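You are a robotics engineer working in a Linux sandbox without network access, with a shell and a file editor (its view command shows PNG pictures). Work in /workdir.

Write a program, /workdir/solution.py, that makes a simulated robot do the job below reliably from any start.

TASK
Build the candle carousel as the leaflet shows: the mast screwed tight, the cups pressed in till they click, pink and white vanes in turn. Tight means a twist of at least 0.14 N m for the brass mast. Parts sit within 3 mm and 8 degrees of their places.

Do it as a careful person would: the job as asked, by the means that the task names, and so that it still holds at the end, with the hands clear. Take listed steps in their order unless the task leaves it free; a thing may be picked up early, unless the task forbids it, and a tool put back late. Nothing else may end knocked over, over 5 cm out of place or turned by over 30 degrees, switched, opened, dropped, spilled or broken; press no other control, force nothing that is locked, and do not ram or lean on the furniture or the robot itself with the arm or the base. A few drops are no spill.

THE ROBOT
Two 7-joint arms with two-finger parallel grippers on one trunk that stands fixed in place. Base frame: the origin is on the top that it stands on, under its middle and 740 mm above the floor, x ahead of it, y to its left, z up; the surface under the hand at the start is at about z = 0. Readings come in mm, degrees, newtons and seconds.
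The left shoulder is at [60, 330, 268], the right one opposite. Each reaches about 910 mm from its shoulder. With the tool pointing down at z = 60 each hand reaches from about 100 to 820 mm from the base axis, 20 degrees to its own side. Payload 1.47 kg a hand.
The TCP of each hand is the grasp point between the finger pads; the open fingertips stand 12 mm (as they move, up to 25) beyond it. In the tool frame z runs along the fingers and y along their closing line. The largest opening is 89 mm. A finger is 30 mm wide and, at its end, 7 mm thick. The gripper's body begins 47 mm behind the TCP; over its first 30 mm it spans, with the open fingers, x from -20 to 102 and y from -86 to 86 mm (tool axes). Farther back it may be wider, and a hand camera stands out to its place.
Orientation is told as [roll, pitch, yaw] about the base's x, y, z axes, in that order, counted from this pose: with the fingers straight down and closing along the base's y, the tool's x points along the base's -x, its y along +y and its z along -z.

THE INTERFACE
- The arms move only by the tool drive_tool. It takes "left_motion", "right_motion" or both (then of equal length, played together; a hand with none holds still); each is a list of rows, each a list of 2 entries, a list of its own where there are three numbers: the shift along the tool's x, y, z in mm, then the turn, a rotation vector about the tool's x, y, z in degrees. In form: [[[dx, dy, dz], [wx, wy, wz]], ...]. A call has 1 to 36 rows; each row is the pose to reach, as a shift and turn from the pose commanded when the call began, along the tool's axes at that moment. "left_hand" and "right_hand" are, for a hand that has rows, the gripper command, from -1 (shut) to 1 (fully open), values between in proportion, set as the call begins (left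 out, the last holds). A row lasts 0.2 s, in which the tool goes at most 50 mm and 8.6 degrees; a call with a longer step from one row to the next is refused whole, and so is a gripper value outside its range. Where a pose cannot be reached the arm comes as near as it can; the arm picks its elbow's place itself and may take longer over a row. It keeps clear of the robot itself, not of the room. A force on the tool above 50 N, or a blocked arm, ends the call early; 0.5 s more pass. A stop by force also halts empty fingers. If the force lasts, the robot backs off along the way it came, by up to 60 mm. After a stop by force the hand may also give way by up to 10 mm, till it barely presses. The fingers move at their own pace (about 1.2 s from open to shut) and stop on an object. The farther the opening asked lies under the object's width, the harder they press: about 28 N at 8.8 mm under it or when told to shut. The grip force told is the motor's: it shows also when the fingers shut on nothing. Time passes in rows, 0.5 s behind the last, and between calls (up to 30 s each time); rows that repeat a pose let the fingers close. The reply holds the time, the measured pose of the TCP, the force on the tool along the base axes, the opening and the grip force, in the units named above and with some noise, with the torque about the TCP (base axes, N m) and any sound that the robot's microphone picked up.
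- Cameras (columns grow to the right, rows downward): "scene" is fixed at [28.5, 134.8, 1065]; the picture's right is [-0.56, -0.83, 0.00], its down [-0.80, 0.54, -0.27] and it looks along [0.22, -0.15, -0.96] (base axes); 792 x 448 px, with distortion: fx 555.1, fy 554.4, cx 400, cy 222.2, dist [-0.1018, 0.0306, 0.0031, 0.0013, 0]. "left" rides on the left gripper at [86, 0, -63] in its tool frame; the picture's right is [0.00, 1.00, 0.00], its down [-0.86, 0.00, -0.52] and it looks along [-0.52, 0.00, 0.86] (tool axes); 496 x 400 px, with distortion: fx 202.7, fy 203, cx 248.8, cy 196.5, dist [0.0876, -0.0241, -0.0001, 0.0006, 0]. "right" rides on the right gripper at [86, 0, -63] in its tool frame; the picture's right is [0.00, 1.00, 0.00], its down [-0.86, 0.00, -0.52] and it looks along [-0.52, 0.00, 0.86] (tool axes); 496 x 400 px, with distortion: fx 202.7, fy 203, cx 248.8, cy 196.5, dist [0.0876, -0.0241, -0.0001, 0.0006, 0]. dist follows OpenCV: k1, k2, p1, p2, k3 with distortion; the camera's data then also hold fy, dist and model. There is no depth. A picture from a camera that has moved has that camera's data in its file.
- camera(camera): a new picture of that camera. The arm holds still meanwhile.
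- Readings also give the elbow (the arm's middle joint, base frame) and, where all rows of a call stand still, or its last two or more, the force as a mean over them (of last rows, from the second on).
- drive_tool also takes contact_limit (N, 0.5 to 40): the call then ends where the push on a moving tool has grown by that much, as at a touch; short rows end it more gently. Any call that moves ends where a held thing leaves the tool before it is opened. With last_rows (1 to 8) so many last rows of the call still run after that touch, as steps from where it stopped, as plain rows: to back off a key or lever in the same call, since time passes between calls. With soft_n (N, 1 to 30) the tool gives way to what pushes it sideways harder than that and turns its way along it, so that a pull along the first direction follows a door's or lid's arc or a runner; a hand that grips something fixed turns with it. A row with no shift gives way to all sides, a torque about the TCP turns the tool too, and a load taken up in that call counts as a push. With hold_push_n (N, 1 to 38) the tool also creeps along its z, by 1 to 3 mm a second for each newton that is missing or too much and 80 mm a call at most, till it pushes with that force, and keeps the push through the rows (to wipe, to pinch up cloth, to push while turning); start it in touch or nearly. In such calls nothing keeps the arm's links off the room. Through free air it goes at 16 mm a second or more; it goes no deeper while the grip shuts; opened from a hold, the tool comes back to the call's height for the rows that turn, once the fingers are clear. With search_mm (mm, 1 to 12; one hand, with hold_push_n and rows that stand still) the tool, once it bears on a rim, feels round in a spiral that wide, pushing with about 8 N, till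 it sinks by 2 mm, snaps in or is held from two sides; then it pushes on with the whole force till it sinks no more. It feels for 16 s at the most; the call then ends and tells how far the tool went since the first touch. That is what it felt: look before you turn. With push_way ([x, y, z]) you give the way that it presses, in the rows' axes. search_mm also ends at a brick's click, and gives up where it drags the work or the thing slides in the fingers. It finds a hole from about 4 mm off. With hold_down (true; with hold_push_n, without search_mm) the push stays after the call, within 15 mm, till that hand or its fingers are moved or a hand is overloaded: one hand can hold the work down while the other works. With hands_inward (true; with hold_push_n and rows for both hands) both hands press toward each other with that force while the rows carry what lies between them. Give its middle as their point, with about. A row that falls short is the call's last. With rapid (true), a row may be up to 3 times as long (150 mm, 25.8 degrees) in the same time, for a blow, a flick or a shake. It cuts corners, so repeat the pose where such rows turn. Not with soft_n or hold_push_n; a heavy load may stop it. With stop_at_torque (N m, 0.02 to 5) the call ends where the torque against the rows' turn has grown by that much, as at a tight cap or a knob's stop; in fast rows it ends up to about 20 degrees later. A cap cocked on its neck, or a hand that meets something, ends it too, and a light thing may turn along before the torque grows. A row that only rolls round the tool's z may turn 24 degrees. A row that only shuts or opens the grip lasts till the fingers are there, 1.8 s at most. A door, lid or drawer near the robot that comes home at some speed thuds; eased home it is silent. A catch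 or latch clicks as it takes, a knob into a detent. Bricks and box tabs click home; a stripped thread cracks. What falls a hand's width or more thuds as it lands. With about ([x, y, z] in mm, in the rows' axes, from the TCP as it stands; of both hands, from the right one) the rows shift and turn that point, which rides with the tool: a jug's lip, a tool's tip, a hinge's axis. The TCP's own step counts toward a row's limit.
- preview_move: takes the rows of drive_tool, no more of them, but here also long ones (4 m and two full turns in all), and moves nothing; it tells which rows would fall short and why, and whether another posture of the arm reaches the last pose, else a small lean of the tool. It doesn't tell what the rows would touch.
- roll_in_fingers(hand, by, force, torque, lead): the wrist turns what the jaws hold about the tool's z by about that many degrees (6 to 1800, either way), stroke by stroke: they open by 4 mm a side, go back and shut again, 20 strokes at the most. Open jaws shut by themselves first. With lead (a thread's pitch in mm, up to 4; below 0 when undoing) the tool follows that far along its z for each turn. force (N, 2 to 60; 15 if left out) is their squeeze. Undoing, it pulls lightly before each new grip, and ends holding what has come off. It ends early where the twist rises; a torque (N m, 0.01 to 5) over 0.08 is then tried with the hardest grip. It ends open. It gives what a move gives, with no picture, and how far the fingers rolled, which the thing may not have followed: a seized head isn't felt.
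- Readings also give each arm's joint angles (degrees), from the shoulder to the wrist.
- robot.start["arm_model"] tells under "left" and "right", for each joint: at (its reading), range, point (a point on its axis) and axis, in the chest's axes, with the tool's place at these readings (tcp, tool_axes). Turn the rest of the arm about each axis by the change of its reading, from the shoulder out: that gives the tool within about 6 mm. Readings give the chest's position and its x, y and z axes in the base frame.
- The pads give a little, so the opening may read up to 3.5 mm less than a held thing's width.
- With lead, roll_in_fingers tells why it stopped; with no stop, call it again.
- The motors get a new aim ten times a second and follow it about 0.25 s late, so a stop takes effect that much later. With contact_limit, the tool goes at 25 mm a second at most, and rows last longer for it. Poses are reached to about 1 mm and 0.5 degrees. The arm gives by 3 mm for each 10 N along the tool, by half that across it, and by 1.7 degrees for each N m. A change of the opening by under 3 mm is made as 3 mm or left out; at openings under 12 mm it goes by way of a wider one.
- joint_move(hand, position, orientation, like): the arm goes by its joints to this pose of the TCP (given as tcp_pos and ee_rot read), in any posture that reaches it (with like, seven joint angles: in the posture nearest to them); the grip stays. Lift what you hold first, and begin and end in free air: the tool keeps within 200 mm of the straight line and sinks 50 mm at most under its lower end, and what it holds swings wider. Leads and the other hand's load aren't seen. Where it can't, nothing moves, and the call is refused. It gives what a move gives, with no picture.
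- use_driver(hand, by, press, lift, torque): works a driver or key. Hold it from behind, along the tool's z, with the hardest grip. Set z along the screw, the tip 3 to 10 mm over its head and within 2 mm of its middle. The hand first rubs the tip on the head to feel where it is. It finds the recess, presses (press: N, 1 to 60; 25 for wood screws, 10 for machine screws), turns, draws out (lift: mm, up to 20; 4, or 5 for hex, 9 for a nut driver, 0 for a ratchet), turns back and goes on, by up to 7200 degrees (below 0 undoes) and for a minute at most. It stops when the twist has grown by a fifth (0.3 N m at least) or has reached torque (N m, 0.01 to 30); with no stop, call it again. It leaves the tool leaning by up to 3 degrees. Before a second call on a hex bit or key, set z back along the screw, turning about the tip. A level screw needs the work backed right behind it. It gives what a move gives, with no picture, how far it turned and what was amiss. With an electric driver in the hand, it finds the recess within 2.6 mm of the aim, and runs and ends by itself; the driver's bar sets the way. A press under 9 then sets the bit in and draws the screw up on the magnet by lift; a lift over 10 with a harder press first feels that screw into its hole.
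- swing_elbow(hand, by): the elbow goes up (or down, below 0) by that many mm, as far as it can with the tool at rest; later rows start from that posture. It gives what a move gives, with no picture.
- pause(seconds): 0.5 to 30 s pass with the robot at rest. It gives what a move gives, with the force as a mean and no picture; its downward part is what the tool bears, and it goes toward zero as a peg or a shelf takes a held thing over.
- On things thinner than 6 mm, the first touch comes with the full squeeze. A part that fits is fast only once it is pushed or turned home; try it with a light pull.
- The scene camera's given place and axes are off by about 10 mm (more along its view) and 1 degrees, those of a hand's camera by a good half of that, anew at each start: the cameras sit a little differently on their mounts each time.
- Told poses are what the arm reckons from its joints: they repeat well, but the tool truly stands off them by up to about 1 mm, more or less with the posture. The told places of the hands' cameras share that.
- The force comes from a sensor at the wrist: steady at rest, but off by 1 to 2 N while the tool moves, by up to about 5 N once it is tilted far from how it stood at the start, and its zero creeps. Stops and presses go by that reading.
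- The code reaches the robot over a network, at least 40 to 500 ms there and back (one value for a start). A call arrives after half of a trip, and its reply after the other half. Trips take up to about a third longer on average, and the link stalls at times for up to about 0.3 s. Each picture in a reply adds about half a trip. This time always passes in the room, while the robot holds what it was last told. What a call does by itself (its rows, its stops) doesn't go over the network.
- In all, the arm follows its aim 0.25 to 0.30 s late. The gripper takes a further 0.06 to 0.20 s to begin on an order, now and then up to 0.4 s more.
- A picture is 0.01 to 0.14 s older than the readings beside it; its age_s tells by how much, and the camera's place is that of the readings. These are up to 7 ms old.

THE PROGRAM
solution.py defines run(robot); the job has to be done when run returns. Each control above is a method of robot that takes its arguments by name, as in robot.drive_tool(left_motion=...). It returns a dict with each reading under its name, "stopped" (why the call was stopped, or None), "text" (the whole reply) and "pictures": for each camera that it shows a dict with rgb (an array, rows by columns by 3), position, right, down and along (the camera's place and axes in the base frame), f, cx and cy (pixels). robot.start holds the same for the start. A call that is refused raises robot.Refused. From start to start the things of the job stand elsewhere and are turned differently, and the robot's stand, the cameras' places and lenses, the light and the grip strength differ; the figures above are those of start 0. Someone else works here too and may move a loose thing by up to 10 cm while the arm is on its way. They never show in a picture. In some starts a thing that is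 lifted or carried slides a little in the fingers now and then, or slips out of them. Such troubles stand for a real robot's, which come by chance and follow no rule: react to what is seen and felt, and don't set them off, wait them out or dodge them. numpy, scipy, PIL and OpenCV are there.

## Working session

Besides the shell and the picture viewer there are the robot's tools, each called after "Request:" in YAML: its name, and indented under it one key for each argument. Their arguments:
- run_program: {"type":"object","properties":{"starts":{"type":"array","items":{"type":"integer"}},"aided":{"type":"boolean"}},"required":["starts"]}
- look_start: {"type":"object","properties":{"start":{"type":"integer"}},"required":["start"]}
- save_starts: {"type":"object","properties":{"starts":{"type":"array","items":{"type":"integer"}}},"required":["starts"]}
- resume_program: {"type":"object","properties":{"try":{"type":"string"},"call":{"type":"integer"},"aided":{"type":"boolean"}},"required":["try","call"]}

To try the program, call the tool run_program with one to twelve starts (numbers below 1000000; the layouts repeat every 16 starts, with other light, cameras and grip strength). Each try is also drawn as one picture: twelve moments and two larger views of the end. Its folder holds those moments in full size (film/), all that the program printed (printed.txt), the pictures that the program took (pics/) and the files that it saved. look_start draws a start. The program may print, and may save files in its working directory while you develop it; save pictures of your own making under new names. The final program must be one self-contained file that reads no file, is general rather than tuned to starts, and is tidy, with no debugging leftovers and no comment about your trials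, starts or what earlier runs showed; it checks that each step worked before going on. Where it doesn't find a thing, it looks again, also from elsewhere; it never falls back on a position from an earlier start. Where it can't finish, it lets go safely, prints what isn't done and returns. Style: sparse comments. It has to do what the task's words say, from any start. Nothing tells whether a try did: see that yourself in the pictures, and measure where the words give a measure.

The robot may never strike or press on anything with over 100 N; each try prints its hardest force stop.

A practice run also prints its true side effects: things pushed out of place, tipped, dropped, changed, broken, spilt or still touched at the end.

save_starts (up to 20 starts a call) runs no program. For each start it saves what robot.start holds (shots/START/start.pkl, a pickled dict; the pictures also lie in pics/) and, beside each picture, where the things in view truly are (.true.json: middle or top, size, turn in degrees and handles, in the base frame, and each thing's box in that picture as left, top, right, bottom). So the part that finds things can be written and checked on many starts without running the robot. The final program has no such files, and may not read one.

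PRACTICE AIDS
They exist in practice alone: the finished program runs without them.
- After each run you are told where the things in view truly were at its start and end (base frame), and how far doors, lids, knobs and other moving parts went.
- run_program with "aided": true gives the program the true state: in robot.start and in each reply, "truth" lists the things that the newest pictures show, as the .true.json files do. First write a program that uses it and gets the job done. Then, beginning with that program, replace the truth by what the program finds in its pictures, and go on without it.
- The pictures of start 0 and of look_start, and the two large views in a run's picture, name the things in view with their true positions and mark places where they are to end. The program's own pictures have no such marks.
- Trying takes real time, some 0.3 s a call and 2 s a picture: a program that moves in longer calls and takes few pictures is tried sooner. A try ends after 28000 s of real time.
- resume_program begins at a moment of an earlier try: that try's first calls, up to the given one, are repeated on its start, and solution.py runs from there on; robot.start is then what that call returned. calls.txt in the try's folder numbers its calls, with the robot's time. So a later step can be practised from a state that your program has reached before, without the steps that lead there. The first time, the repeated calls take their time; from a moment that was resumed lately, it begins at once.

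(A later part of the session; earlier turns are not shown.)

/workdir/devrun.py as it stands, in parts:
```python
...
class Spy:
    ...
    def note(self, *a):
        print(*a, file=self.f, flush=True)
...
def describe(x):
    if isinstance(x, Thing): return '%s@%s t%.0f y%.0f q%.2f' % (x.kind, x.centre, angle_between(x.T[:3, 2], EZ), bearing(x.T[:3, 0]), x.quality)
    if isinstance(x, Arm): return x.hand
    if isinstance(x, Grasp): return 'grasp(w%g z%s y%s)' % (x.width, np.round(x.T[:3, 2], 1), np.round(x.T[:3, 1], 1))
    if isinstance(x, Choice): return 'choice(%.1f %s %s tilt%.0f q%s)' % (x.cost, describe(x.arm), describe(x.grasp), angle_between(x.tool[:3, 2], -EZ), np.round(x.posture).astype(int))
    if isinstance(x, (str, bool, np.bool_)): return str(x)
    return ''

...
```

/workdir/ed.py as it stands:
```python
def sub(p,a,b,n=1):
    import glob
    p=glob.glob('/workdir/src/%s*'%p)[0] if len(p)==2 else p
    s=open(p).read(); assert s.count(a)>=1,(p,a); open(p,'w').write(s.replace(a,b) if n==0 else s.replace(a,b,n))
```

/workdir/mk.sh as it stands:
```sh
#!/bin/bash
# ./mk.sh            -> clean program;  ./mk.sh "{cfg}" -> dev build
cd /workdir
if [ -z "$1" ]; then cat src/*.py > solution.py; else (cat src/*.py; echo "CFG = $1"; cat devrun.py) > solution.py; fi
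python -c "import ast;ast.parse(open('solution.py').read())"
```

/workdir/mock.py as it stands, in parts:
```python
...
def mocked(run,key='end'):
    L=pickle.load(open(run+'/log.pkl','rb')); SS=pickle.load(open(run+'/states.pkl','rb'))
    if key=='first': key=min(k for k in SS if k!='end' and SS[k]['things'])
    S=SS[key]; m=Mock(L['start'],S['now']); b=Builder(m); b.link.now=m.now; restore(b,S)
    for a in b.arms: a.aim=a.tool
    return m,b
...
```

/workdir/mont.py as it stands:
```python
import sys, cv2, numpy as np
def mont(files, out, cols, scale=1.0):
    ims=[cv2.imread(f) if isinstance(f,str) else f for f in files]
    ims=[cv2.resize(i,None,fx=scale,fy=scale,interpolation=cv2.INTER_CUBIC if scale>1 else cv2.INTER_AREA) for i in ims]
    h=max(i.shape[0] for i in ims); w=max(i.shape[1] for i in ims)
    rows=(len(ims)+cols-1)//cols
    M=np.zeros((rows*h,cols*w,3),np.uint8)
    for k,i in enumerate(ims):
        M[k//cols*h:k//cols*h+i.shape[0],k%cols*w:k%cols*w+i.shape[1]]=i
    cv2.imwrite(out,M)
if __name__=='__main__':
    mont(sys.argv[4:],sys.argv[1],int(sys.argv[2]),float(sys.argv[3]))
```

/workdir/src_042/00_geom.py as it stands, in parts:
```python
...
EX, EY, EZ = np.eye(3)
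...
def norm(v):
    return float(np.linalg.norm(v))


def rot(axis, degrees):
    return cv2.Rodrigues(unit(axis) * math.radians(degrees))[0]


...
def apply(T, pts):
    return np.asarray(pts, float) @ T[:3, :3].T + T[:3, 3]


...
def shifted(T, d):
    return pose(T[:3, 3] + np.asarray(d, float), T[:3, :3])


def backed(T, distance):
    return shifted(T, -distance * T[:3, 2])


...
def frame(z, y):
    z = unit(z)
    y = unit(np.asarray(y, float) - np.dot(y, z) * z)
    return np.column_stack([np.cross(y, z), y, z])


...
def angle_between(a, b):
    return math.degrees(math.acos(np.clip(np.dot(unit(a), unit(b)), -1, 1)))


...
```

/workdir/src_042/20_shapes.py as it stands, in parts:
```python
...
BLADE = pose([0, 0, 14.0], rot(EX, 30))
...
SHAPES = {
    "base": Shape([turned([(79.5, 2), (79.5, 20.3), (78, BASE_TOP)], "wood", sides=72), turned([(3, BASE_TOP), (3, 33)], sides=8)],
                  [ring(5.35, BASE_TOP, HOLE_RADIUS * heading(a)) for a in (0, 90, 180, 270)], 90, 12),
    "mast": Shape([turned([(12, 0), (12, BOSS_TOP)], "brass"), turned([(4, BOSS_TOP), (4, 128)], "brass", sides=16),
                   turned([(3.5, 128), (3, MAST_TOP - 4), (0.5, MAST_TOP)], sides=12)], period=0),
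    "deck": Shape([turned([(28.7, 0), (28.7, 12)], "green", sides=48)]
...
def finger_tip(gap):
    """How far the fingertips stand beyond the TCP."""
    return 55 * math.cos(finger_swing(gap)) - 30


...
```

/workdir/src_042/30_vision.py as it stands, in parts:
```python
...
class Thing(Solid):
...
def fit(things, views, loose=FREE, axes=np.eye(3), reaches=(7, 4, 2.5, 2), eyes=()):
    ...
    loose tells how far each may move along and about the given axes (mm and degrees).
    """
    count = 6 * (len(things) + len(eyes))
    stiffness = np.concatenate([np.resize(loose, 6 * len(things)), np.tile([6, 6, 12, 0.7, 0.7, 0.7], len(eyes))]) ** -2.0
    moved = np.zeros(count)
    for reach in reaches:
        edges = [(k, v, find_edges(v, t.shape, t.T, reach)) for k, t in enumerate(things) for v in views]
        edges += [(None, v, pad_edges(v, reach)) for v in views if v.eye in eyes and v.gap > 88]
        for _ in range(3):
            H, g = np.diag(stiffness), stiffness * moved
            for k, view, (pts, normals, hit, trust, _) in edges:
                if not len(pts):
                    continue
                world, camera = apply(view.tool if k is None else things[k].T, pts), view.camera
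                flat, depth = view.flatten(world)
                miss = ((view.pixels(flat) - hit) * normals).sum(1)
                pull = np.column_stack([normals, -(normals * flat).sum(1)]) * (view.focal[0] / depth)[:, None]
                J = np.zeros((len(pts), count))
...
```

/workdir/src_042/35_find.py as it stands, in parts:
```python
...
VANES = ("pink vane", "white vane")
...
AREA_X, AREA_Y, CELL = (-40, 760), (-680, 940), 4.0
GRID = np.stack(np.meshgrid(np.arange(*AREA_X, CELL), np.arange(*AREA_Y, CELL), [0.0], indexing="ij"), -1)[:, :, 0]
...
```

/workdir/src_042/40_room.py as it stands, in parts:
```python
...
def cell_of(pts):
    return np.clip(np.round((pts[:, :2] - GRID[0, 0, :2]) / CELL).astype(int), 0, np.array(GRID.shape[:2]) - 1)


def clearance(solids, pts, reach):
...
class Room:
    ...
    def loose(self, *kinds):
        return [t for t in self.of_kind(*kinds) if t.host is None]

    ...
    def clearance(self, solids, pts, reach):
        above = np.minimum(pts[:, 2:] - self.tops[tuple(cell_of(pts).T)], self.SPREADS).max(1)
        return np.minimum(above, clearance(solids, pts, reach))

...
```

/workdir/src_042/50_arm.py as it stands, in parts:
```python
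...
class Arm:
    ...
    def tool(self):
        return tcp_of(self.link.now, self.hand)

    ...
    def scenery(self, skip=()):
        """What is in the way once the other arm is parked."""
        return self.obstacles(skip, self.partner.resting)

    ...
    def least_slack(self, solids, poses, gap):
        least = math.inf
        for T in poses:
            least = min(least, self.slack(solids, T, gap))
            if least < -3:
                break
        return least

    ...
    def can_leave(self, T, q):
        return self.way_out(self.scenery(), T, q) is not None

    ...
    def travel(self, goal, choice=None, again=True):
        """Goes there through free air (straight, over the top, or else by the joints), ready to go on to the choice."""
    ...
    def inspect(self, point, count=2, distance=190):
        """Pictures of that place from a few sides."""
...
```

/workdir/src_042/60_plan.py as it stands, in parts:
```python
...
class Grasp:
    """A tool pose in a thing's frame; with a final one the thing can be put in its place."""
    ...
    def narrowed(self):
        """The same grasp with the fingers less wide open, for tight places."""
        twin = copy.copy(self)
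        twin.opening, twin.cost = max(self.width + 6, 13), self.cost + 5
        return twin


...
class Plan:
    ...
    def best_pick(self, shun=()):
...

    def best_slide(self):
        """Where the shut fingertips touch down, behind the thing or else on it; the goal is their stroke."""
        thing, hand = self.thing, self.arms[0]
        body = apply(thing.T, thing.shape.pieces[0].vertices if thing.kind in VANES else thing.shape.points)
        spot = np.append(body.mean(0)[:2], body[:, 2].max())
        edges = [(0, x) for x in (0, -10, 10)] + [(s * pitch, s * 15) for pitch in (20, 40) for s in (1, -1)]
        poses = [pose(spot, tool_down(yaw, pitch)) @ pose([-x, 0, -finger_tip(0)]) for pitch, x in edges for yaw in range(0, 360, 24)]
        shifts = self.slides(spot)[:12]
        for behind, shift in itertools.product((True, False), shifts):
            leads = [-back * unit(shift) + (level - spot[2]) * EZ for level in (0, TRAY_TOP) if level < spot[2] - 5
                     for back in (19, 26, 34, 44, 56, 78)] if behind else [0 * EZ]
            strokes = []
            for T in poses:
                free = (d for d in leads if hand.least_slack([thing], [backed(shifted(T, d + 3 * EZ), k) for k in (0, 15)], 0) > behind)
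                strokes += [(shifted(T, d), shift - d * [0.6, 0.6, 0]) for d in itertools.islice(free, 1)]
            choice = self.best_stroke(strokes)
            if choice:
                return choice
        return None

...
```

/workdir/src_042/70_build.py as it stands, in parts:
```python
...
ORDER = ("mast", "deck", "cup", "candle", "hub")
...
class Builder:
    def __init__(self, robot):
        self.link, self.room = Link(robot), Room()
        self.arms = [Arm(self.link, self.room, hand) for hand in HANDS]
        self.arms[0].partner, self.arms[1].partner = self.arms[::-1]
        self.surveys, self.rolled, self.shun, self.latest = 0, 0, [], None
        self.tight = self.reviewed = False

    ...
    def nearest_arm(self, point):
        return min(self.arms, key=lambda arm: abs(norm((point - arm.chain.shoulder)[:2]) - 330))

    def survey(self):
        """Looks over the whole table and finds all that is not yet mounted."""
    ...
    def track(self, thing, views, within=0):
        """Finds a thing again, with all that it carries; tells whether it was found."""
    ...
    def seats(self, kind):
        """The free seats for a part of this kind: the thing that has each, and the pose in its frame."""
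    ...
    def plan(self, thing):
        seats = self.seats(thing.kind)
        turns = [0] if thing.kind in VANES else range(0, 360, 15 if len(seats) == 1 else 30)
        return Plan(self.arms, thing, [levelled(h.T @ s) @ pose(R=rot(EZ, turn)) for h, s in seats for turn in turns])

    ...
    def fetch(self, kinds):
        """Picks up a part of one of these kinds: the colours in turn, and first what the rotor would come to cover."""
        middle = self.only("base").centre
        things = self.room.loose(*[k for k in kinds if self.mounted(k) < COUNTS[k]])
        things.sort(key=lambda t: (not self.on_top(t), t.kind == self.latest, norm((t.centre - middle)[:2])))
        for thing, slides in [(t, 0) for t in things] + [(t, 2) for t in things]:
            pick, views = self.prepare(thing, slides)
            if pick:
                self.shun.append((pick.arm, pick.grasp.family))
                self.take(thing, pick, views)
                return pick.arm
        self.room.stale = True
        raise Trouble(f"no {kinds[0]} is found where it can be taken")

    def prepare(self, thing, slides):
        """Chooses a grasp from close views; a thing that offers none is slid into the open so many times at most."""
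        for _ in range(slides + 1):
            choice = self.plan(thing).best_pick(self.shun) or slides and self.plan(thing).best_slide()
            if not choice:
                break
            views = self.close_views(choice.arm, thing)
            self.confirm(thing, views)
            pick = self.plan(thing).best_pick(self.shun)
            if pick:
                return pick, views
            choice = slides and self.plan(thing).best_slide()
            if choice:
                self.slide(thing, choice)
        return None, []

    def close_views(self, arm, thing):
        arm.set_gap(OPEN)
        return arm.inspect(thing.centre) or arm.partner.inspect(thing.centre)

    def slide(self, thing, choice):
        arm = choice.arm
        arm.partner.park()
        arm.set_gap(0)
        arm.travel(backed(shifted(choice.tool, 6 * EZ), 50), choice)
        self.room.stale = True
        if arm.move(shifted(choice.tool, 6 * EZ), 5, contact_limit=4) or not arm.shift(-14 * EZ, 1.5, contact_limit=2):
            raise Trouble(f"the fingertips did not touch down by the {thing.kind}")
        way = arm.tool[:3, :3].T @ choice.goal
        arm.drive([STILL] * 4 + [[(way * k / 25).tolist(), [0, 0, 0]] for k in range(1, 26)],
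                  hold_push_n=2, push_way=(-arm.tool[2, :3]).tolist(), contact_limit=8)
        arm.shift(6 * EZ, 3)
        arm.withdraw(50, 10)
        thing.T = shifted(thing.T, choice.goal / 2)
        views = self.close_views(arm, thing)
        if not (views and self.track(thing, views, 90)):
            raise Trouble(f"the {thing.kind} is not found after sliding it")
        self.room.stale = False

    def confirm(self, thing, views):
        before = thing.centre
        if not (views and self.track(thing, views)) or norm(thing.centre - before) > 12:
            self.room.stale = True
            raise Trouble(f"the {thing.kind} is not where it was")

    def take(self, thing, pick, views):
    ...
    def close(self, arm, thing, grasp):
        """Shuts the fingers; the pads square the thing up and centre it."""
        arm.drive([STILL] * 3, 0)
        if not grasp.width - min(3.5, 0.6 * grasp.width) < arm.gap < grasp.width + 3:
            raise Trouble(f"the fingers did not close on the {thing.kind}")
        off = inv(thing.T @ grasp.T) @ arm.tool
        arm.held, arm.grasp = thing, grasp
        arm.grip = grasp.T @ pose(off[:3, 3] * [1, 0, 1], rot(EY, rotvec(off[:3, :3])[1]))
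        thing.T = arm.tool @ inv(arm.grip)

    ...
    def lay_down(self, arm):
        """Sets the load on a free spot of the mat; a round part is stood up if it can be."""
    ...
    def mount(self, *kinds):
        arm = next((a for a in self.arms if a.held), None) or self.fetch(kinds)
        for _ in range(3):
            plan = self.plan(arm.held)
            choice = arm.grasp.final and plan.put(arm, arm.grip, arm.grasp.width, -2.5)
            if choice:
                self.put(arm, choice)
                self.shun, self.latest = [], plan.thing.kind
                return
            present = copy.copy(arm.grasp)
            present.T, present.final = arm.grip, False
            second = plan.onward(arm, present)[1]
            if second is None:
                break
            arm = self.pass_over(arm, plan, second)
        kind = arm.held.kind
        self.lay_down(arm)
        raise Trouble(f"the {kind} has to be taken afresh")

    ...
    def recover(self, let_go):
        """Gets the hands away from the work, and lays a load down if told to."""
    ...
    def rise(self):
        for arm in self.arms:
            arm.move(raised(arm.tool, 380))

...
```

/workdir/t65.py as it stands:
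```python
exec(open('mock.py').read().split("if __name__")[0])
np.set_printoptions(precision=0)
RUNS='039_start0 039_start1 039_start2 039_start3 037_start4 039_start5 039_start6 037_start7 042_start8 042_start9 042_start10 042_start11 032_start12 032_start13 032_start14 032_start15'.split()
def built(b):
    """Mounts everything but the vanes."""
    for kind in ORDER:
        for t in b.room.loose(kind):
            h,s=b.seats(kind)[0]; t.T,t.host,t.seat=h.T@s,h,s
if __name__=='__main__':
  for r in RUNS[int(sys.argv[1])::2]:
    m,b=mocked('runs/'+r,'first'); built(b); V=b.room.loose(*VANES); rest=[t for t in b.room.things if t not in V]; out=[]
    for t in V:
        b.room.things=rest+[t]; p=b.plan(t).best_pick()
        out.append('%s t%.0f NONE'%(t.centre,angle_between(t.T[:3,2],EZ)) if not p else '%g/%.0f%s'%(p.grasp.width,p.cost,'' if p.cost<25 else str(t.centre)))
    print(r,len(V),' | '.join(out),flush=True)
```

View /workdir/v/a.png

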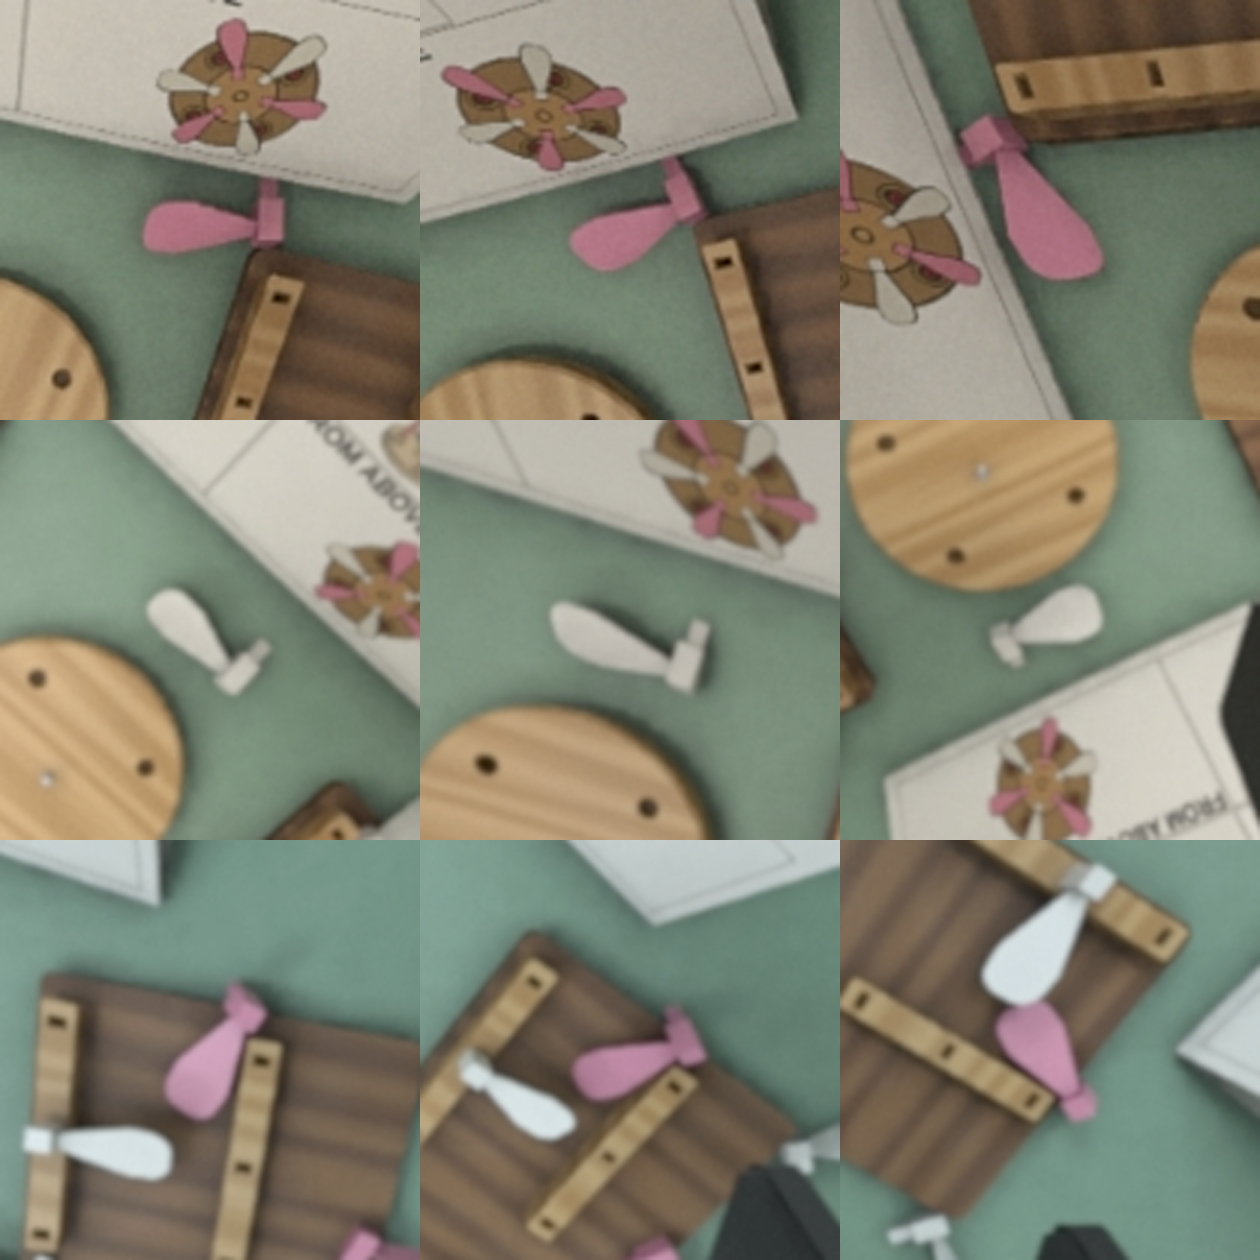

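```bash
cd /workdir; cat > p11.py <<'E'
from ed import sub
sub('60', '''        self.width, self.cost, self.final, self.family = width, cost, final, family or self
        self.opening = max(width + 11, 14)
''', '''        self.span, self.width, self.cost, self.final, self.family = width, width, cost, final, family or self
        self.opening = max(width + 11, 14)
''')
sub('60', '''twin.opening, twin.cost = max(self.width + 6, 13), self.cost + 5''', '''twin.opening, twin.cost = max(self.span + 6, 13), self.cost + 5''')
sub('60', '''@functools.lru_cache(maxsize=None)
def grasps(kind):''', '''@functools.lru_cache(maxsize=None)
def pinches():
    """Grasps across a vane that only serve to carry it into the open; the pads may roll it till they meet on its blade."""
    pts, found = SHAPES[VANES[0]].points, []
    for roll, lean, along in itertools.product(range(0, 360, 15), (0, -20, 20, -40, 40), (-8, 40, 52, 64)):
        closing = rot(EX, roll) @ EY
        R = frame(rot(closing, lean) @ np.cross(closing, EX), closing)
        local = (pts - apply(BLADE, along * EX)) @ R
        local, family = local[np.abs(local[:, 0]) < 15], None
        low, high = local.min(0), local.max(0)
        for short, side in itertools.product((0, 2.5, 5, 9), (1, -1)):
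            tips = high[2] - short
            sides = [local[np.abs(local[:, 1] - y) < 2, 2].min() for y in (low[1], high[1])]
            if tips > min(sides) + 1 and tips > max(sides) - 0.3 * (max(sides) - min(sides)):
                point = apply(BLADE, along * EX) + R @ [0, (low[1] + high[1]) / 2, tips]
                found.append(Grasp(point, side * closing, R[:, 2], high[1] - low[1], 10 + max(max(sides) + 2 - tips, 0), family=family))
                found[-1].width, family = 2, found[-1].family
    return found


@functools.lru_cache(maxsize=None)
def grasps(kind):''')
sub('60', '''    def slides(self, spot):''', '''    def best_pinch(self, shun=()):
        picks = [c for arm in self.arms for c in self.picks(arm, pinches())] if self.thing.kind in VANES else []
        picks.sort(key=lambda c: c.cost + 5 * shun.count((c.arm, c.grasp.family)))
        return next((c for c in picks if c.arm.can_leave(backed(c.tool, 60), c.posture)), None)

    def slides(self, spot):''')
E
python p11.py; cat > t67.py <<'E'
exec(open('t65.py').read().split("if __name__=='__main__':\n  for")[0])
print(len(pinches()))
for r,c in (('039_start2',(520,334,9)),('037_start4',(482,-72,9)),('032_start15',(462,-183,14)),('042_start11',(495,-240,16))):
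    m,b=mocked('runs/'+r,'first'); built(b); V=b.room.loose(*VANES); rest=[t for t in b.room.things if t not in V]
    t=min(V,key=lambda t:norm(t.centre-c)); b.room.things=rest+[t]; t0=time.time(); P=b.plan(t); p=P.best_pinch()
    print(r,describe(t),p and describe(p),'%.0fs'%(time.time()-t0))
    if p: print('   span %.1f open %.1f'%(p.grasp.span,p.grasp.opening),'tips',apply(p.grasp.T,[0,0,finger_tip(p.grasp.span)]),apply(p.tool,[0,0,finger_tip(p.grasp.span)]),'closing',p.tool[:3,1]*100)
    else:
      for arm in b.arms:
        solids=arm.scenery(); others=arm.scenery([t]); rows=[]
        for g in pinches():
            T=t.T@g.T; tilt=angle_between(T[:3,2],-EZ)
            if tilt<66:
                g=g.narrowed(); pts,need=arm.cloud(round(g.opening)); W=np.concatenate([apply(backed(T,d),pts) for d in (0,14,32,60)]); N=np.tile(need,4)
                s=[((clearance([u],W,20)-N).min(),getattr(u,'kind','robot')) for u in solids if norm(u.centre-t.centre)<300]+[((arm.room.clearance([],W,20)-N).min(),'clutter/table')]
                up=arm.least_slack(others, [shifted(T, h * EZ) for h in (0, 20, 45, 70)], g.width)
                rows.append((round(float(min(min(s)[0],up)),1),min(s)[1] if min(s)[0]<=up+.5 else 'lift',round(g.span),round(tilt)))
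        print('  ',arm.hand,sorted(rows,reverse=True)[:6])
E
python t67.py
```

```text
3648
039_start2 pink vane@[520. 334.   9.] t74 y100 q0.85 None 6s
   left [(1.0, 'clutter/table', 28, 14), (1.0, 'clutter/table', 28, 14), (-0.1, 'clutter/table', 28, 14), (-1.3, 'clutter/table', 28, 14), (-2.9, 'clutter/table', 31, 29), (-3.0, 'clutter/table', 28, 26)]
   right [(1.0, 'clutter/table', 28, 14), (1.0, 'clutter/table', 28, 14), (-0.1, 'clutter/table', 28, 14), (-1.3, 'clutter/table', 28, 14), (-2.9, 'clutter/table', 31, 29), (-3.0, 'clutter/table', 28, 26)]
037_start4 white vane@[482. -72.   9.] t73 y86 q0.86 None 5s
   left [(-3.0, 'clutter/table', 23, 3), (-3.0, 'clutter/table', 23, 3), (-3.2, 'clutter/table', 23, 22), (-4.4, 'clutter/table', 23, 22), (-4.9, 'clutter/table', 23, 3), (-5.1, 'clutter/table', 23, 3)]
   right [(-3.0, 'clutter/table', 23, 3), (-3.0, 'clutter/table', 23, 3), (-3.2, 'clutter/table', 23, 22), (-4.4, 'clutter/table', 23, 22), (-4.9, 'clutter/table', 23, 3), (-5.1, 'clutter/table', 23, 3)]
032_start15 pink vane@[ 462. -183.   14.] t31 y159 q0.84 choice(29.3 right grasp(w2 z[-0.  1. -0.] y[-0.  0.  1.]) tilt45 q[ 39  25  -3 124 -54  57  97]) 5s
   span 34.9 open 40.9 tips [-11.   3.   4.] [ 499. -200.   22.] closing [-42. -76.  51.]
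042_start11 white vane@[ 495. -240.   16.] t65 y167 q0.86 choice(13.0 right grasp(w2 z[-0.  1. -0.] y[-0.  0.  1.]) tilt11 q[ 11   9   0 147  -2  13  26]) 6s
   span 28.2 open 39.2 tips [38.  4. 12.] [ 485. -246.   17.] closing [-23. -97.  -7.]
```

```bash
cd /workdir; cat t54.py off.py; cat > t68.py <<'E'
exec(open('t65.py').read().split("if __name__=='__main__':\n  for")[0])
r,c=sys.argv[1],np.array(eval(sys.argv[2]))
m,b=mocked('runs/'+r,'first'); built(b); V=b.room.loose(*VANES); rest=[t for t in b.room.things if t not in V]
t=min(V,key=lambda t:norm(t.centre-c)); b.room.things=rest+[t]
i,j=cell_of(c[None])[0]; print(CELL); H=b.room.tops[i-12:i+30:2,j-24:j+25:3,0]; print(GRID[i-12,j-24]); print(H.astype(int))
arm=b.arms[1]
for among in (grasps(t.kind),pinches()):
        solids=arm.scenery(); others=arm.scenery([t]); rows=[]
        for g in among:
            T=t.T@g.T; tilt=angle_between(T[:3,2],-EZ)
            if tilt<66:
                g=g.narrowed(); pts,need=arm.cloud(round(g.opening)); W=np.concatenate([apply(backed(T,d),pts) for d in (0,14,32,60)]); N=np.tile(need,4)
                s=[((clearance([u],W,20)-N).min(),getattr(u,'kind','robot')) for u in solids if norm(u.centre-t.centre)<300]
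                cl=arm.room.clearance([],W,20)-N
                rows.append((round(float(min(min(s)[0],cl.min())),1),round(float(min(s)[0]),1),min(s)[1],round(float(cl.min()),1),W[cl.argmin()].round().tolist(),round(g.span),round(tilt)))
        for x in sorted(rows,reverse=True)[:5]: print(x)
        print()
E
python t68.py 037_start4 482,-72,9
```

```text
exec(open('mock.py').read().split("if __name__")[0])
ims=[]
for item in sys.argv[1].split(','):
    r,key=item.split(':'); SS=pickle.load(open(glob.glob('runs/'+r+'*')[0]+'/states.pkl','rb'))
    if key=='first': key=min(k for k in SS if k!='end' and SS[k]['things'])
    S=SS[int(key) if str(key).isdigit() else key]; H=S['heights']
    im=cv2.applyColorMap(np.clip(H,0,255).astype(np.uint8),cv2.COLORMAP_JET); im[H==0]=(90,90,90); im[(H==0)&S['mat']]=(60,130,60)
    for t in things_of(S):
        if not t.shape.flat or 1:
            c=cell_of(apply(t.T,t.shape.points)); im[c[:,0],c[:,1]]=(255,255,255) if not t.shape.flat else (120,170,200)
    m=np.argwhere(S['mat']); print(item,'mat x to',GRID[m[:,0].max(),0,0],'y',GRID[0,m[:,1].min(),1],GRID[0,m[:,1].max(),1])
    ims.append(cv2.resize(im[::-1,::-1],None,fx=1.7,fy=1.7,interpolation=0))
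while len(ims)%2: ims.append(ims[0]*0)
cv2.imwrite('v/a.png',np.vstack([np.hstack(ims[i:i+2]) for i in range(0,len(ims),2)]))
import glob as _g
for _f in sorted(_g.glob('/workdir/src/*.py')): exec(compile(open(_f).read(),_f,'exec'))
import pickle,time,glob,sys,json
from mont import mont
np.set_printoptions(suppress=True,precision=2,linewidth=170)
def load(run, calls=None):
    """views by call number"""
    run=glob.glob('/workdir/runs/'+run+'*')[0]
    L=pickle.load(open(run+'/log.pkl','rb')); SS=pickle.load(open(run+'/states.pkl','rb')); now=L['start']; out={}
    eyes={h:Eye() for h in HANDS}
    for h,k in zip(HANDS,SS['end']['arms']): eyes[h].fix,eyes[h].cast=k[:2]
    files=iter([x for x in sorted(glob.glob(run+'/pics/*.png'),key=lambda x:int(x.split('/')[-1].split('_')[0])) if 'scene' not in x and '/000_' not in x])
    first=L.get('first',0)
    for k,(n,kw,r) in enumerate(L['log'],first+1):
        if 'left_tcp_pos' in r: now=r
        if n=='camera':
            h=kw['camera']; f=next(files)
            if calls is None or k in calls:
                v=View({**r['pictures'][h],'rgb':cv2.imread(f)[...,::-1]},eyes[h],tcp_of(now,h),now[h+'_finger_gap']); v.hand=h; v.now=now; v.call=k; v.truth=r.get('truth'); out[k]=v
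    return SS,out
def things_of(S):
    T=[Thing(k[0],k[1]) for k in S['things']]
    for t, k in zip(T, S['things']): t.quality, t.host, t.seat = k[2], None if k[3] is None else T[k[3]], k[4]
    return T
def overlay(v,things,zoom=1,crop=None,edges=True,gain=1.2):
    im=(255*(v.rgb[...,::-1]/255.)**(1/gain)).astype(np.uint8)
    o=np.zeros(2)
    if crop is not None:
        c=v.project(crop[0]); r=crop[1]; o=np.clip(np.round(c-r),0,v.size-2*r).astype(int); im=im[o[1]:o[1]+2*r,o[0]:o[0]+2*r]
    im=cv2.resize(im,None,fx=zoom,fy=zoom,interpolation=cv2.INTER_CUBIC)
    for t in things:
        p,n,c=outline(v,t.shape,t.T)
        if len(p)==0: continue
        for u in v.project(apply(t.T,p)):
            u=(u-o+.5)*zoom-.5
            if abs(u).max()<5000: cv2.circle(im,(int(round(u[0])),int(round(u[1]))),0 if zoom<3 else 1,(255,0,0),-1)
    return im
def wire(v,pieces,T,im,col=(0,0,255)):
    for p in pieces:
        c,_=cv2.findContours(v.draw([p],T),cv2.RETR_LIST,cv2.CHAIN_APPROX_NONE); cv2.drawContours(im,c,-1,col,1)
    return im
PAL=dict(mat=(0,90,0),white=(255,255,255),pink=(255,100,255),red=(0,0,255),brass=(0,220,255),wood=(90,160,220),walnut=(30,50,110),green=(0,255,0))
def classes(v):
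    im=np.zeros(v.rgb.shape,np.uint8)+60
    for k,c in PAL.items(): im[v.score(k)>127]=c
    im[v.blind>0]=(120,0,0); return im
4.0
[ 432. -168.    0.]
[[  0   0   0   0   0   0   0   0   0   0   0   0   0   0   0   0   0]
 [  0   0   0   0   0   0   0   0   0   0   0   0   0   0   0   0   0]
 [  0   0   0   0   0   0   0   0   0   0   0   0   0   0   0   0   0]
 [  0   0   0   0   0   0   0   0   0   0   0   0   0   0   0   0   0]
 [  0   0   0   0   0   0   0   0   0   0   0   0   0   0   0   0   0]
 [  0   0   0   0   0   0   0   0   0   0   0   0   0   0   0   0   0]
 [  0   0   0   0   0   0   0   0   0   0   0   0   0   0   0   0   0]
 [  0   0   0   0   0   0   0   0   0   0   0   0   0   0   0   0   0]
 [  0   0   0   0   0   0   0   0   0   0   0   0   0   0   0   0   0]
 [  0   0   0   0   0   0   0   0   0   0   0   0   0   0   0   0   0]
 [  0   0   0   0   0   0   0   0   0   0   0   0   0   0   0   0   0]
 [  0   0   0   0   0   0   0   0   0   0   0   0   0   0   0   0   0]
 [  0   0   0   0   0   0   0   0   0   0   0   0   0   0   0   0  54]
 [ 60  60  60  60  60  60  60  60  60  60  60  60  60  60  60  60  74]
 [ 74  74  74  74  74  74  74  74  74  74  74  74  74  74  74  74  88]
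 [ 88  88  88  88  88  88  88  88  88  88  88  88  88  88  88  88 102]
 [102 102 102 102 102 102 102 102 102 102 102 102 102 102 102 102 116]
 [116 116 116 116 116 116 116 116 116 116 116 116 116 116 116 116 116]
 [130 130 130 130 130 130 130 130 130 130 130 130 130 130 130 130 130]
 [144 144 144 144 144 144 144 144 144 144 144 144 144 144 144 144 144]
 [158 158 158 158 158 158 158 158 158 158 158 158 158 158 158 158 158]]
(-7.9, -7.9, 'candle', 5.0, [547.0, -126.0, 112.0], 12, 2)
(-7.9, -7.9, 'candle', 3.0, [547.0, -126.0, 110.0], 12, 2)
(-8.0, -8.0, 'candle', 1.0, [547.0, -126.0, 108.0], 12, 2)
(-8.8, -8.8, 'candle', 3.0, [550.0, -104.0, 120.0], 12, 2)
(-8.9, -8.9, 'candle', 2.4, [549.0, -127.0, 109.0], 12, 2)

(-3.0, 1.3, 'white vane', -3.0, [544.0, -61.0, 78.0], 23, 3)
(-3.0, 1.3, 'white vane', -3.0, [537.0, -71.0, 71.0], 23, 3)
(-3.2, 1.0, 'white vane', -3.2, [540.0, -67.0, 74.0], 23, 22)
(-4.4, 1.0, 'white vane', -4.4, [540.0, -71.0, 73.0], 23, 22)
(-4.9, 1.5, 'white vane', -4.9, [539.0, -40.0, 72.0], 23, 3)
```

```bash
cd /workdir; cat > p12.py <<'E'
from ed import sub
sub('70', '''        for thing, slides in [(t, 0) for t in things] + [(t, 2) for t in things]:
            pick, views = self.prepare(thing, slides)''', '''        for thing, slides in [(t, 0) for t in things] + [(t, 3) for t in things]:
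            pick, views = self.prepare(thing, slides)''')
sub('70', '''        """Chooses a grasp from close views; a thing that offers none is slid into the open so many times at most."""
        for _ in range(slides + 1):
            choice = self.plan(thing).best_pick(self.shun) or slides and self.plan(thing).best_slide()
            if not choice:
                break
            views = self.close_views(choice.arm, thing)
            self.confirm(thing, views)
            pick = self.plan(thing).best_pick(self.shun)
            if pick:
                return pick, views
            choice = slides and self.plan(thing).best_slide()
            if choice:
                self.slide(thing, choice)
        return None, []
''', '''        """Chooses a grasp from close views; a thing that offers none is slid into the open so many times at most."""
        def choose():
            plan = self.plan(thing)
            return plan.best_pick(self.shun) or slides and (plan.best_pinch(self.shun) or plan.best_slide(self.strokes[-4:]))
        choice = choose()
        if choice:
            views = self.close_views(choice.arm, thing)
            self.confirm(thing, views)
            for slid in range(slides + 1):
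                choice = choose()
                if choice and choice.grasp:
                    return choice, views
                if not choice or slid == slides:
                    break
                views = self.slide(thing, choice)
        self.strokes = self.strokes[-4:][not choice:]
        return None, []
''')
sub('70', '''        self.surveys, self.rolled, self.shun, self.latest = 0, 0, [], None''', '''        self.surveys, self.rolled, self.shun, self.strokes, self.latest = 0, 0, [], [], None''')
sub('70', '''        arm.travel(backed(shifted(choice.tool, 6 * EZ), 50), choice)
        self.room.stale = True''', '''        self.strokes.append(choice.goal)
        arm.travel(backed(shifted(choice.tool, 6 * EZ), 50), choice)
        self.room.stale = True''')
sub('70', '''is not found after sliding it")
        self.room.stale = False''', '''is not found after sliding it")
        self.room.stale = False
        return views''')
sub('70', '''< arm.gap < grasp.width + 3:''', '''< arm.gap < grasp.span + 3:''')
sub('70', '''        for _ in range(3):
            plan = self.plan(arm.held)''', '''        for _ in range(3 * (arm.grasp.span == arm.grasp.width)):
            plan = self.plan(arm.held)''')
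sub('70', '''                self.shun, self.latest = [], plan.thing.kind''', '''                self.shun, self.strokes, self.latest = [], [], plan.thing.kind''')
sub('60', '''    def best_slide(self):''', '''    def best_slide(self, tried=()):''')
sub('60', '''        shifts = self.slides(spot)[:12]
''', '''        shifts = [d for d in self.slides(spot) if all(angle_between(d, stroke) > 25 for stroke in tried)][:12]
''')
E
python p12.py; cat > e1.py <<'E'
b.rise(); b.survey()
for kind in ORDER:
    for t in b.room.loose(kind):
        h,s=b.seats(kind)[0]; u=Thing(kind,h.T@s); u.host,u.seat=h,s; u.quality=1; b.room.things.append(u)
V=b.room.loose(*VANES)
t=min(V,key=lambda t:min(norm(t.centre-c) for c in ((520,334,9),(482,-72,9),(462,-183,14),(495,-240,16))))
for k in range(4):
    try:
        pick,views=b.prepare(t,3)
        spy.note('RESULT',describe(t),pick and describe(pick),pick and pick.grasp.span)
        if pick:
            b.take(t,pick,views); spy.note('RESULT held gap',pick.arm.gap)
            b.lay_down(pick.arm); v=pick.arm.inspect(t.centre); spy.note('RESULT found',b.track(t,v,90),describe(t))
            break
    except Trouble as e:
        spy.note('RESULT trouble',e); b.recover(False)
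        if t not in b.room.things: b.room.things.append(t)
        b.track(t,b.close_views(b.nearest_arm(t.centre),t),90)
E
./mk.sh "{'exp':'e1.py'}"
```

```text
(no output)
```

Request:
run_program:
  starts: [2,4,11,15]
  aided: true

```text
start 2: the program ran to its end; ended at 202 s after 95 calls; force stops 0; side effects: none; picture: runs/043_start2/film.png
truly, at the start (base frame, mm): carousel base middle [383.0, 442.0, 17.0], turned -9.0 degrees; toadstool deck middle [445.0, 754.0, 28.0], turned -87.0 degrees; red chime candle middle [342.0, 770.0, 39.0], turned -87.0 degrees; red chime candle middle [345.0, 730.0, 39.0], turned -87.0 degrees; red chime candle middle [347.0, 690.0, 39.0], turned -87.0 degrees; red chime candle middle [349.0, 651.0, 39.0], turned -87.0 degrees; rotor hub middle [195.0, 199.0, 34.0], turned 134.0 degrees; pink vane middle [199.0, 338.0, 8.0], turned -134.0 degrees; white vane middle [183.0, 534.0, 12.0], turned 162.0 degrees; pink vane middle [558.0, 118.0, 9.0], turned -123.0 degrees; white vane middle [407.0, 38.0, 15.0], turned -160.0 degrees; pink vane middle [520.0, 335.0, 8.0], turned 100.0 degrees; white vane middle [532.0, 83.0, 21.0], turned -55.0 degrees; brass mast middle [456.0, 666.0, 92.0], turned -87.0 degrees; brass candle cup middle [88.0, 635.0, 13.0], turned -96.0 degrees; brass candle cup middle [124.0, 479.0, 13.0], turned 172.0 degrees
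truly, at the end (base frame, mm): carousel base middle [383.0, 442.0, 17.0], turned -9.0 degrees; toadstool deck middle [445.0, 754.0, 28.0], turned -87.0 degrees; red chime candle middle [342.0, 770.0, 39.0], turned -87.0 degrees; red chime candle middle [345.0, 730.0, 39.0], turned -87.0 degrees; red chime candle middle [347.0, 690.0, 39.0], turned -87.0 degrees; red chime candle middle [349.0, 651.0, 39.0], turned -87.0 degrees; rotor hub middle [195.0, 199.0, 34.0], turned 134.0 degrees; pink vane middle [199.0, 338.0, 8.0], turned -134.0 degrees; white vane middle [183.0, 534.0, 12.0], turned 162.0 degrees; pink vane middle [558.0, 118.0, 9.0], turned -123.0 degrees; white vane middle [407.0, 38.0, 15.0], turned -160.0 degrees; pink vane middle [310.0, 63.0, 12.0], turned -123.0 degrees; white vane middle [532.0, 83.0, 21.0], turned -55.0 degrees; brass mast middle [456.0, 666.0, 92.0], turned -87.0 degrees; brass candle cup middle [88.0, 635.0, 13.0], turned -96.0 degrees; brass candle cup middle [124.0, 479.0, 13.0], turned 172.0 degrees
calls 95 pics 20 cpu 47 left 8

start 4: the program ran to its end; ended at 434 s after 182 calls; force stops 0; side effects: none; picture: runs/043_start4/film.png
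truly, at the start (base frame, mm): carousel base middle [357.0, -55.0, 17.0], turned -90.0 degrees; toadstool deck middle [272.0, 320.0, 16.0], turned -57.0 degrees; red chime candle middle [331.0, 237.0, 39.0], turned -90.0 degrees; red chime candle middle [331.0, 197.0, 39.0], turned -90.0 degrees; red chime candle middle [331.0, 157.0, 39.0], turned -90.0 degrees; red chime candle middle [331.0, 117.0, 39.0], turned -90.0 degrees; rotor hub middle [298.0, -306.0, 46.0], turned 75.0 degrees; pink vane middle [477.0, -332.0, 16.0], turned 92.0 degrees; white vane middle [482.0, -71.0, 8.0], turned 86.0 degrees; pink vane middle [342.0, -201.0, 22.0], turned 49.0 degrees; white vane middle [470.0, -255.0, 15.0], turned -32.0 degrees; pink vane middle [241.0, -461.0, 12.0], turned 177.0 degrees; white vane middle [241.0, -132.0, 15.0], turned 6.0 degrees; brass mast middle [439.0, 127.0, 92.0], turned -90.0 degrees; brass candle cup middle [225.0, 33.0, 13.0], turned 110.0 degrees; brass candle cup middle [189.0, -117.0, 13.0], turned -2.0 degrees
truly, at the end (base frame, mm): carousel base middle [357.0, -55.0, 17.0], turned -90.0 degrees; toadstool deck middle [272.0, 320.0, 16.0], turned -57.0 degrees; red chime candle middle [331.0, 237.0, 39.0], turned -90.0 degrees; red chime candle middle [331.0, 197.0, 39.0], turned -90.0 degrees; red chime candle middle [331.0, 157.0, 39.0], turned -90.0 degrees; red chime candle middle [331.0, 117.0, 39.0], turned -90.0 degrees; rotor hub middle [298.0, -306.0, 46.0], turned 75.0 degrees; pink vane middle [477.0, -332.0, 16.0], turned 92.0 degrees; white vane middle [211.0, -42.0, 12.0], turned -83.0 degrees; pink vane middle [342.0, -201.0, 22.0], turned 49.0 degrees; white vane middle [470.0, -255.0, 15.0], turned -32.0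 degrees; pink vane middle [241.0, -461.0, 12.0], turned 177.0 degrees; white vane middle [241.0, -132.0, 15.0], turned 6.0 degrees; brass mast middle [439.0, 127.0, 92.0], turned -90.0 degrees; brass candle cup middle [225.0, 33.0, 13.0], turned 110.0 degrees; brass candle cup middle [189.0, -117.0, 13.0], turned -2.0 degrees
calls 182 pics 31 cpu 87 left 8

start 11: the program ran to its end; ended at 200 s after 95 calls; force stops 0; side effects: none; picture: runs/043_start11/film.png
truly, at the start (base frame, mm): carousel base middle [331.0, -81.0, 17.0], turned -94.0 degrees; toadstool deck middle [453.0, 181.0, 28.0], turned -86.0 degrees; red chime candle middle [350.0, 197.0, 39.0], turned -86.0 degrees; red chime candle middle [352.0, 157.0, 39.0], turned -86.0 degrees; red chime candle middle [355.0, 117.0, 39.0], turned -86.0 degrees; red chime candle middle [357.0, 77.0, 39.0], turned -86.0 degrees; rotor hub middle [292.0, -313.0, 46.0], turned 74.0 degrees; pink vane middle [514.0, -350.0, 17.0], turned -177.0 degrees; white vane middle [485.0, -135.0, 8.0], turned 17.0 degrees; pink vane middle [424.0, -337.0, 31.0], turned -90.0 degrees; white vane middle [496.0, -240.0, 15.0], turned 167.0 degrees; pink vane middle [302.0, -410.0, 16.0], turned -98.0 degrees; white vane middle [208.0, -292.0, 8.0], turned 60.0 degrees; brass mast middle [464.0, 94.0, 92.0], turned -86.0 degrees; brass candle cup middle [203.0, 168.0, 13.0], turned 102.0 degrees; brass candle cup middle [204.0, 74.0, 13.0], turned 79.0 degrees
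truly, at the end (base frame, mm): carousel base middle [331.0, -81.0, 17.0], turned -94.0 degrees; toadstool deck middle [453.0, 181.0, 28.0], turned -86.0 degrees; red chime candle middle [350.0, 197.0, 39.0], turned -86.0 degrees; red chime candle middle [352.0, 157.0, 39.0], turned -86.0 degrees; red chime candle middle [355.0, 117.0, 39.0], turned -86.0 degrees; red chime candle middle [357.0, 77.0, 39.0], turned -86.0 degrees; rotor hub middle [292.0, -313.0, 46.0], turned 74.0 degrees; pink vane middle [514.0, -350.0, 17.0], turned -177.0 degrees; white vane middle [485.0, -135.0, 8.0], turned 17.0 degrees; pink vane middle [424.0, -337.0, 31.0], turned -90.0 degrees; white vane middle [221.0, -7.0, 12.0], turned 137.0 degrees; pink vane middle [302.0, -410.0, 16.0], turned -98.0 degrees; white vane middle [208.0, -292.0, 8.0], turned 60.0 degrees; brass mast middle [464.0, 94.0, 92.0], turned -86.0 degrees; brass candle cup middle [203.0, 168.0, 13.0], turned 102.0 degrees; brass candle cup middle [204.0, 74.0, 13.0], turned 79.0 degrees
calls 95 pics 21 cpu 44 left 8

start 15: the program ran to its end; ended at 240 s after 108 calls; force stops 0; side effects: none; picture: runs/043_start15/film.png
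truly, at the start (base frame, mm): carousel base middle [362.0, 52.0, 17.0], turned -97.0 degrees; toadstool deck middle [432.0, 312.0, 28.0], turned -86.0 degrees; red chime candle middle [329.0, 327.0, 39.0], turned -86.0 degrees; red chime candle middle [332.0, 287.0, 39.0], turned -86.0 degrees; red chime candle middle [334.0, 247.0, 39.0], turned -86.0 degrees; red chime candle middle [337.0, 207.0, 39.0], turned -86.0 degrees; rotor hub middle [185.0, -269.0, 34.0], turned 19.0 degrees; pink vane middle [233.0, -112.0, 17.0], turned -56.0 degrees; white vane middle [401.0, -141.0, 31.0], turned -86.0 degrees; pink vane middle [361.0, -320.0, 15.0], turned -104.0 degrees; white vane middle [309.0, -85.0, 16.0], turned 82.0 degrees; pink vane middle [463.0, -183.0, 13.0], turned 159.0 degrees; white vane middle [502.0, -335.0, 11.0], turned -34.0 degrees; brass mast middle [444.0, 224.0, 92.0], turned -86.0 degrees; brass candle cup middle [188.0, 352.0, 13.0], turned 132.0 degrees; brass candle cup middle [186.0, 22.0, 13.0], turned 123.0 degrees
truly, at the end (base frame, mm): carousel base middle [362.0, 52.0, 17.0], turned -97.0 degrees; toadstool deck middle [432.0, 312.0, 28.0], turned -86.0 degrees; red chime candle middle [329.0, 327.0, 39.0], turned -86.0 degrees; red chime candle middle [332.0, 287.0, 39.0], turned -86.0 degrees; red chime candle middle [334.0, 247.0, 39.0], turned -86.0 degrees; red chime candle middle [337.0, 207.0, 39.0], turned -86.0 degrees; rotor hub middle [185.0, -269.0, 34.0], turned 19.0 degrees; pink vane middle [232.0, -112.0, 17.0], turned -58.0 degrees; white vane middle [398.0, -142.0, 31.0], turned -86.0 degrees; pink vane middle [357.0, -322.0, 15.0], turned -104.0 degrees; white vane middle [307.0, -85.0, 16.0], turned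 80.0 degrees; pink vane middle [234.0, -15.0, 8.0], turned 126.0 degrees; white vane middle [502.0, -337.0, 11.0], turned -32.0 degrees; brass mast middle [444.0, 224.0, 92.0], turned -86.0 degrees; brass candle cup middle [186.0, 22.0, 13.0], turned 123.0 degrees; brass candle cup middle [189.0, 241.0, 13.0], turned 120.0 degrees
calls 108 pics 23 cpu 58 left 8
```

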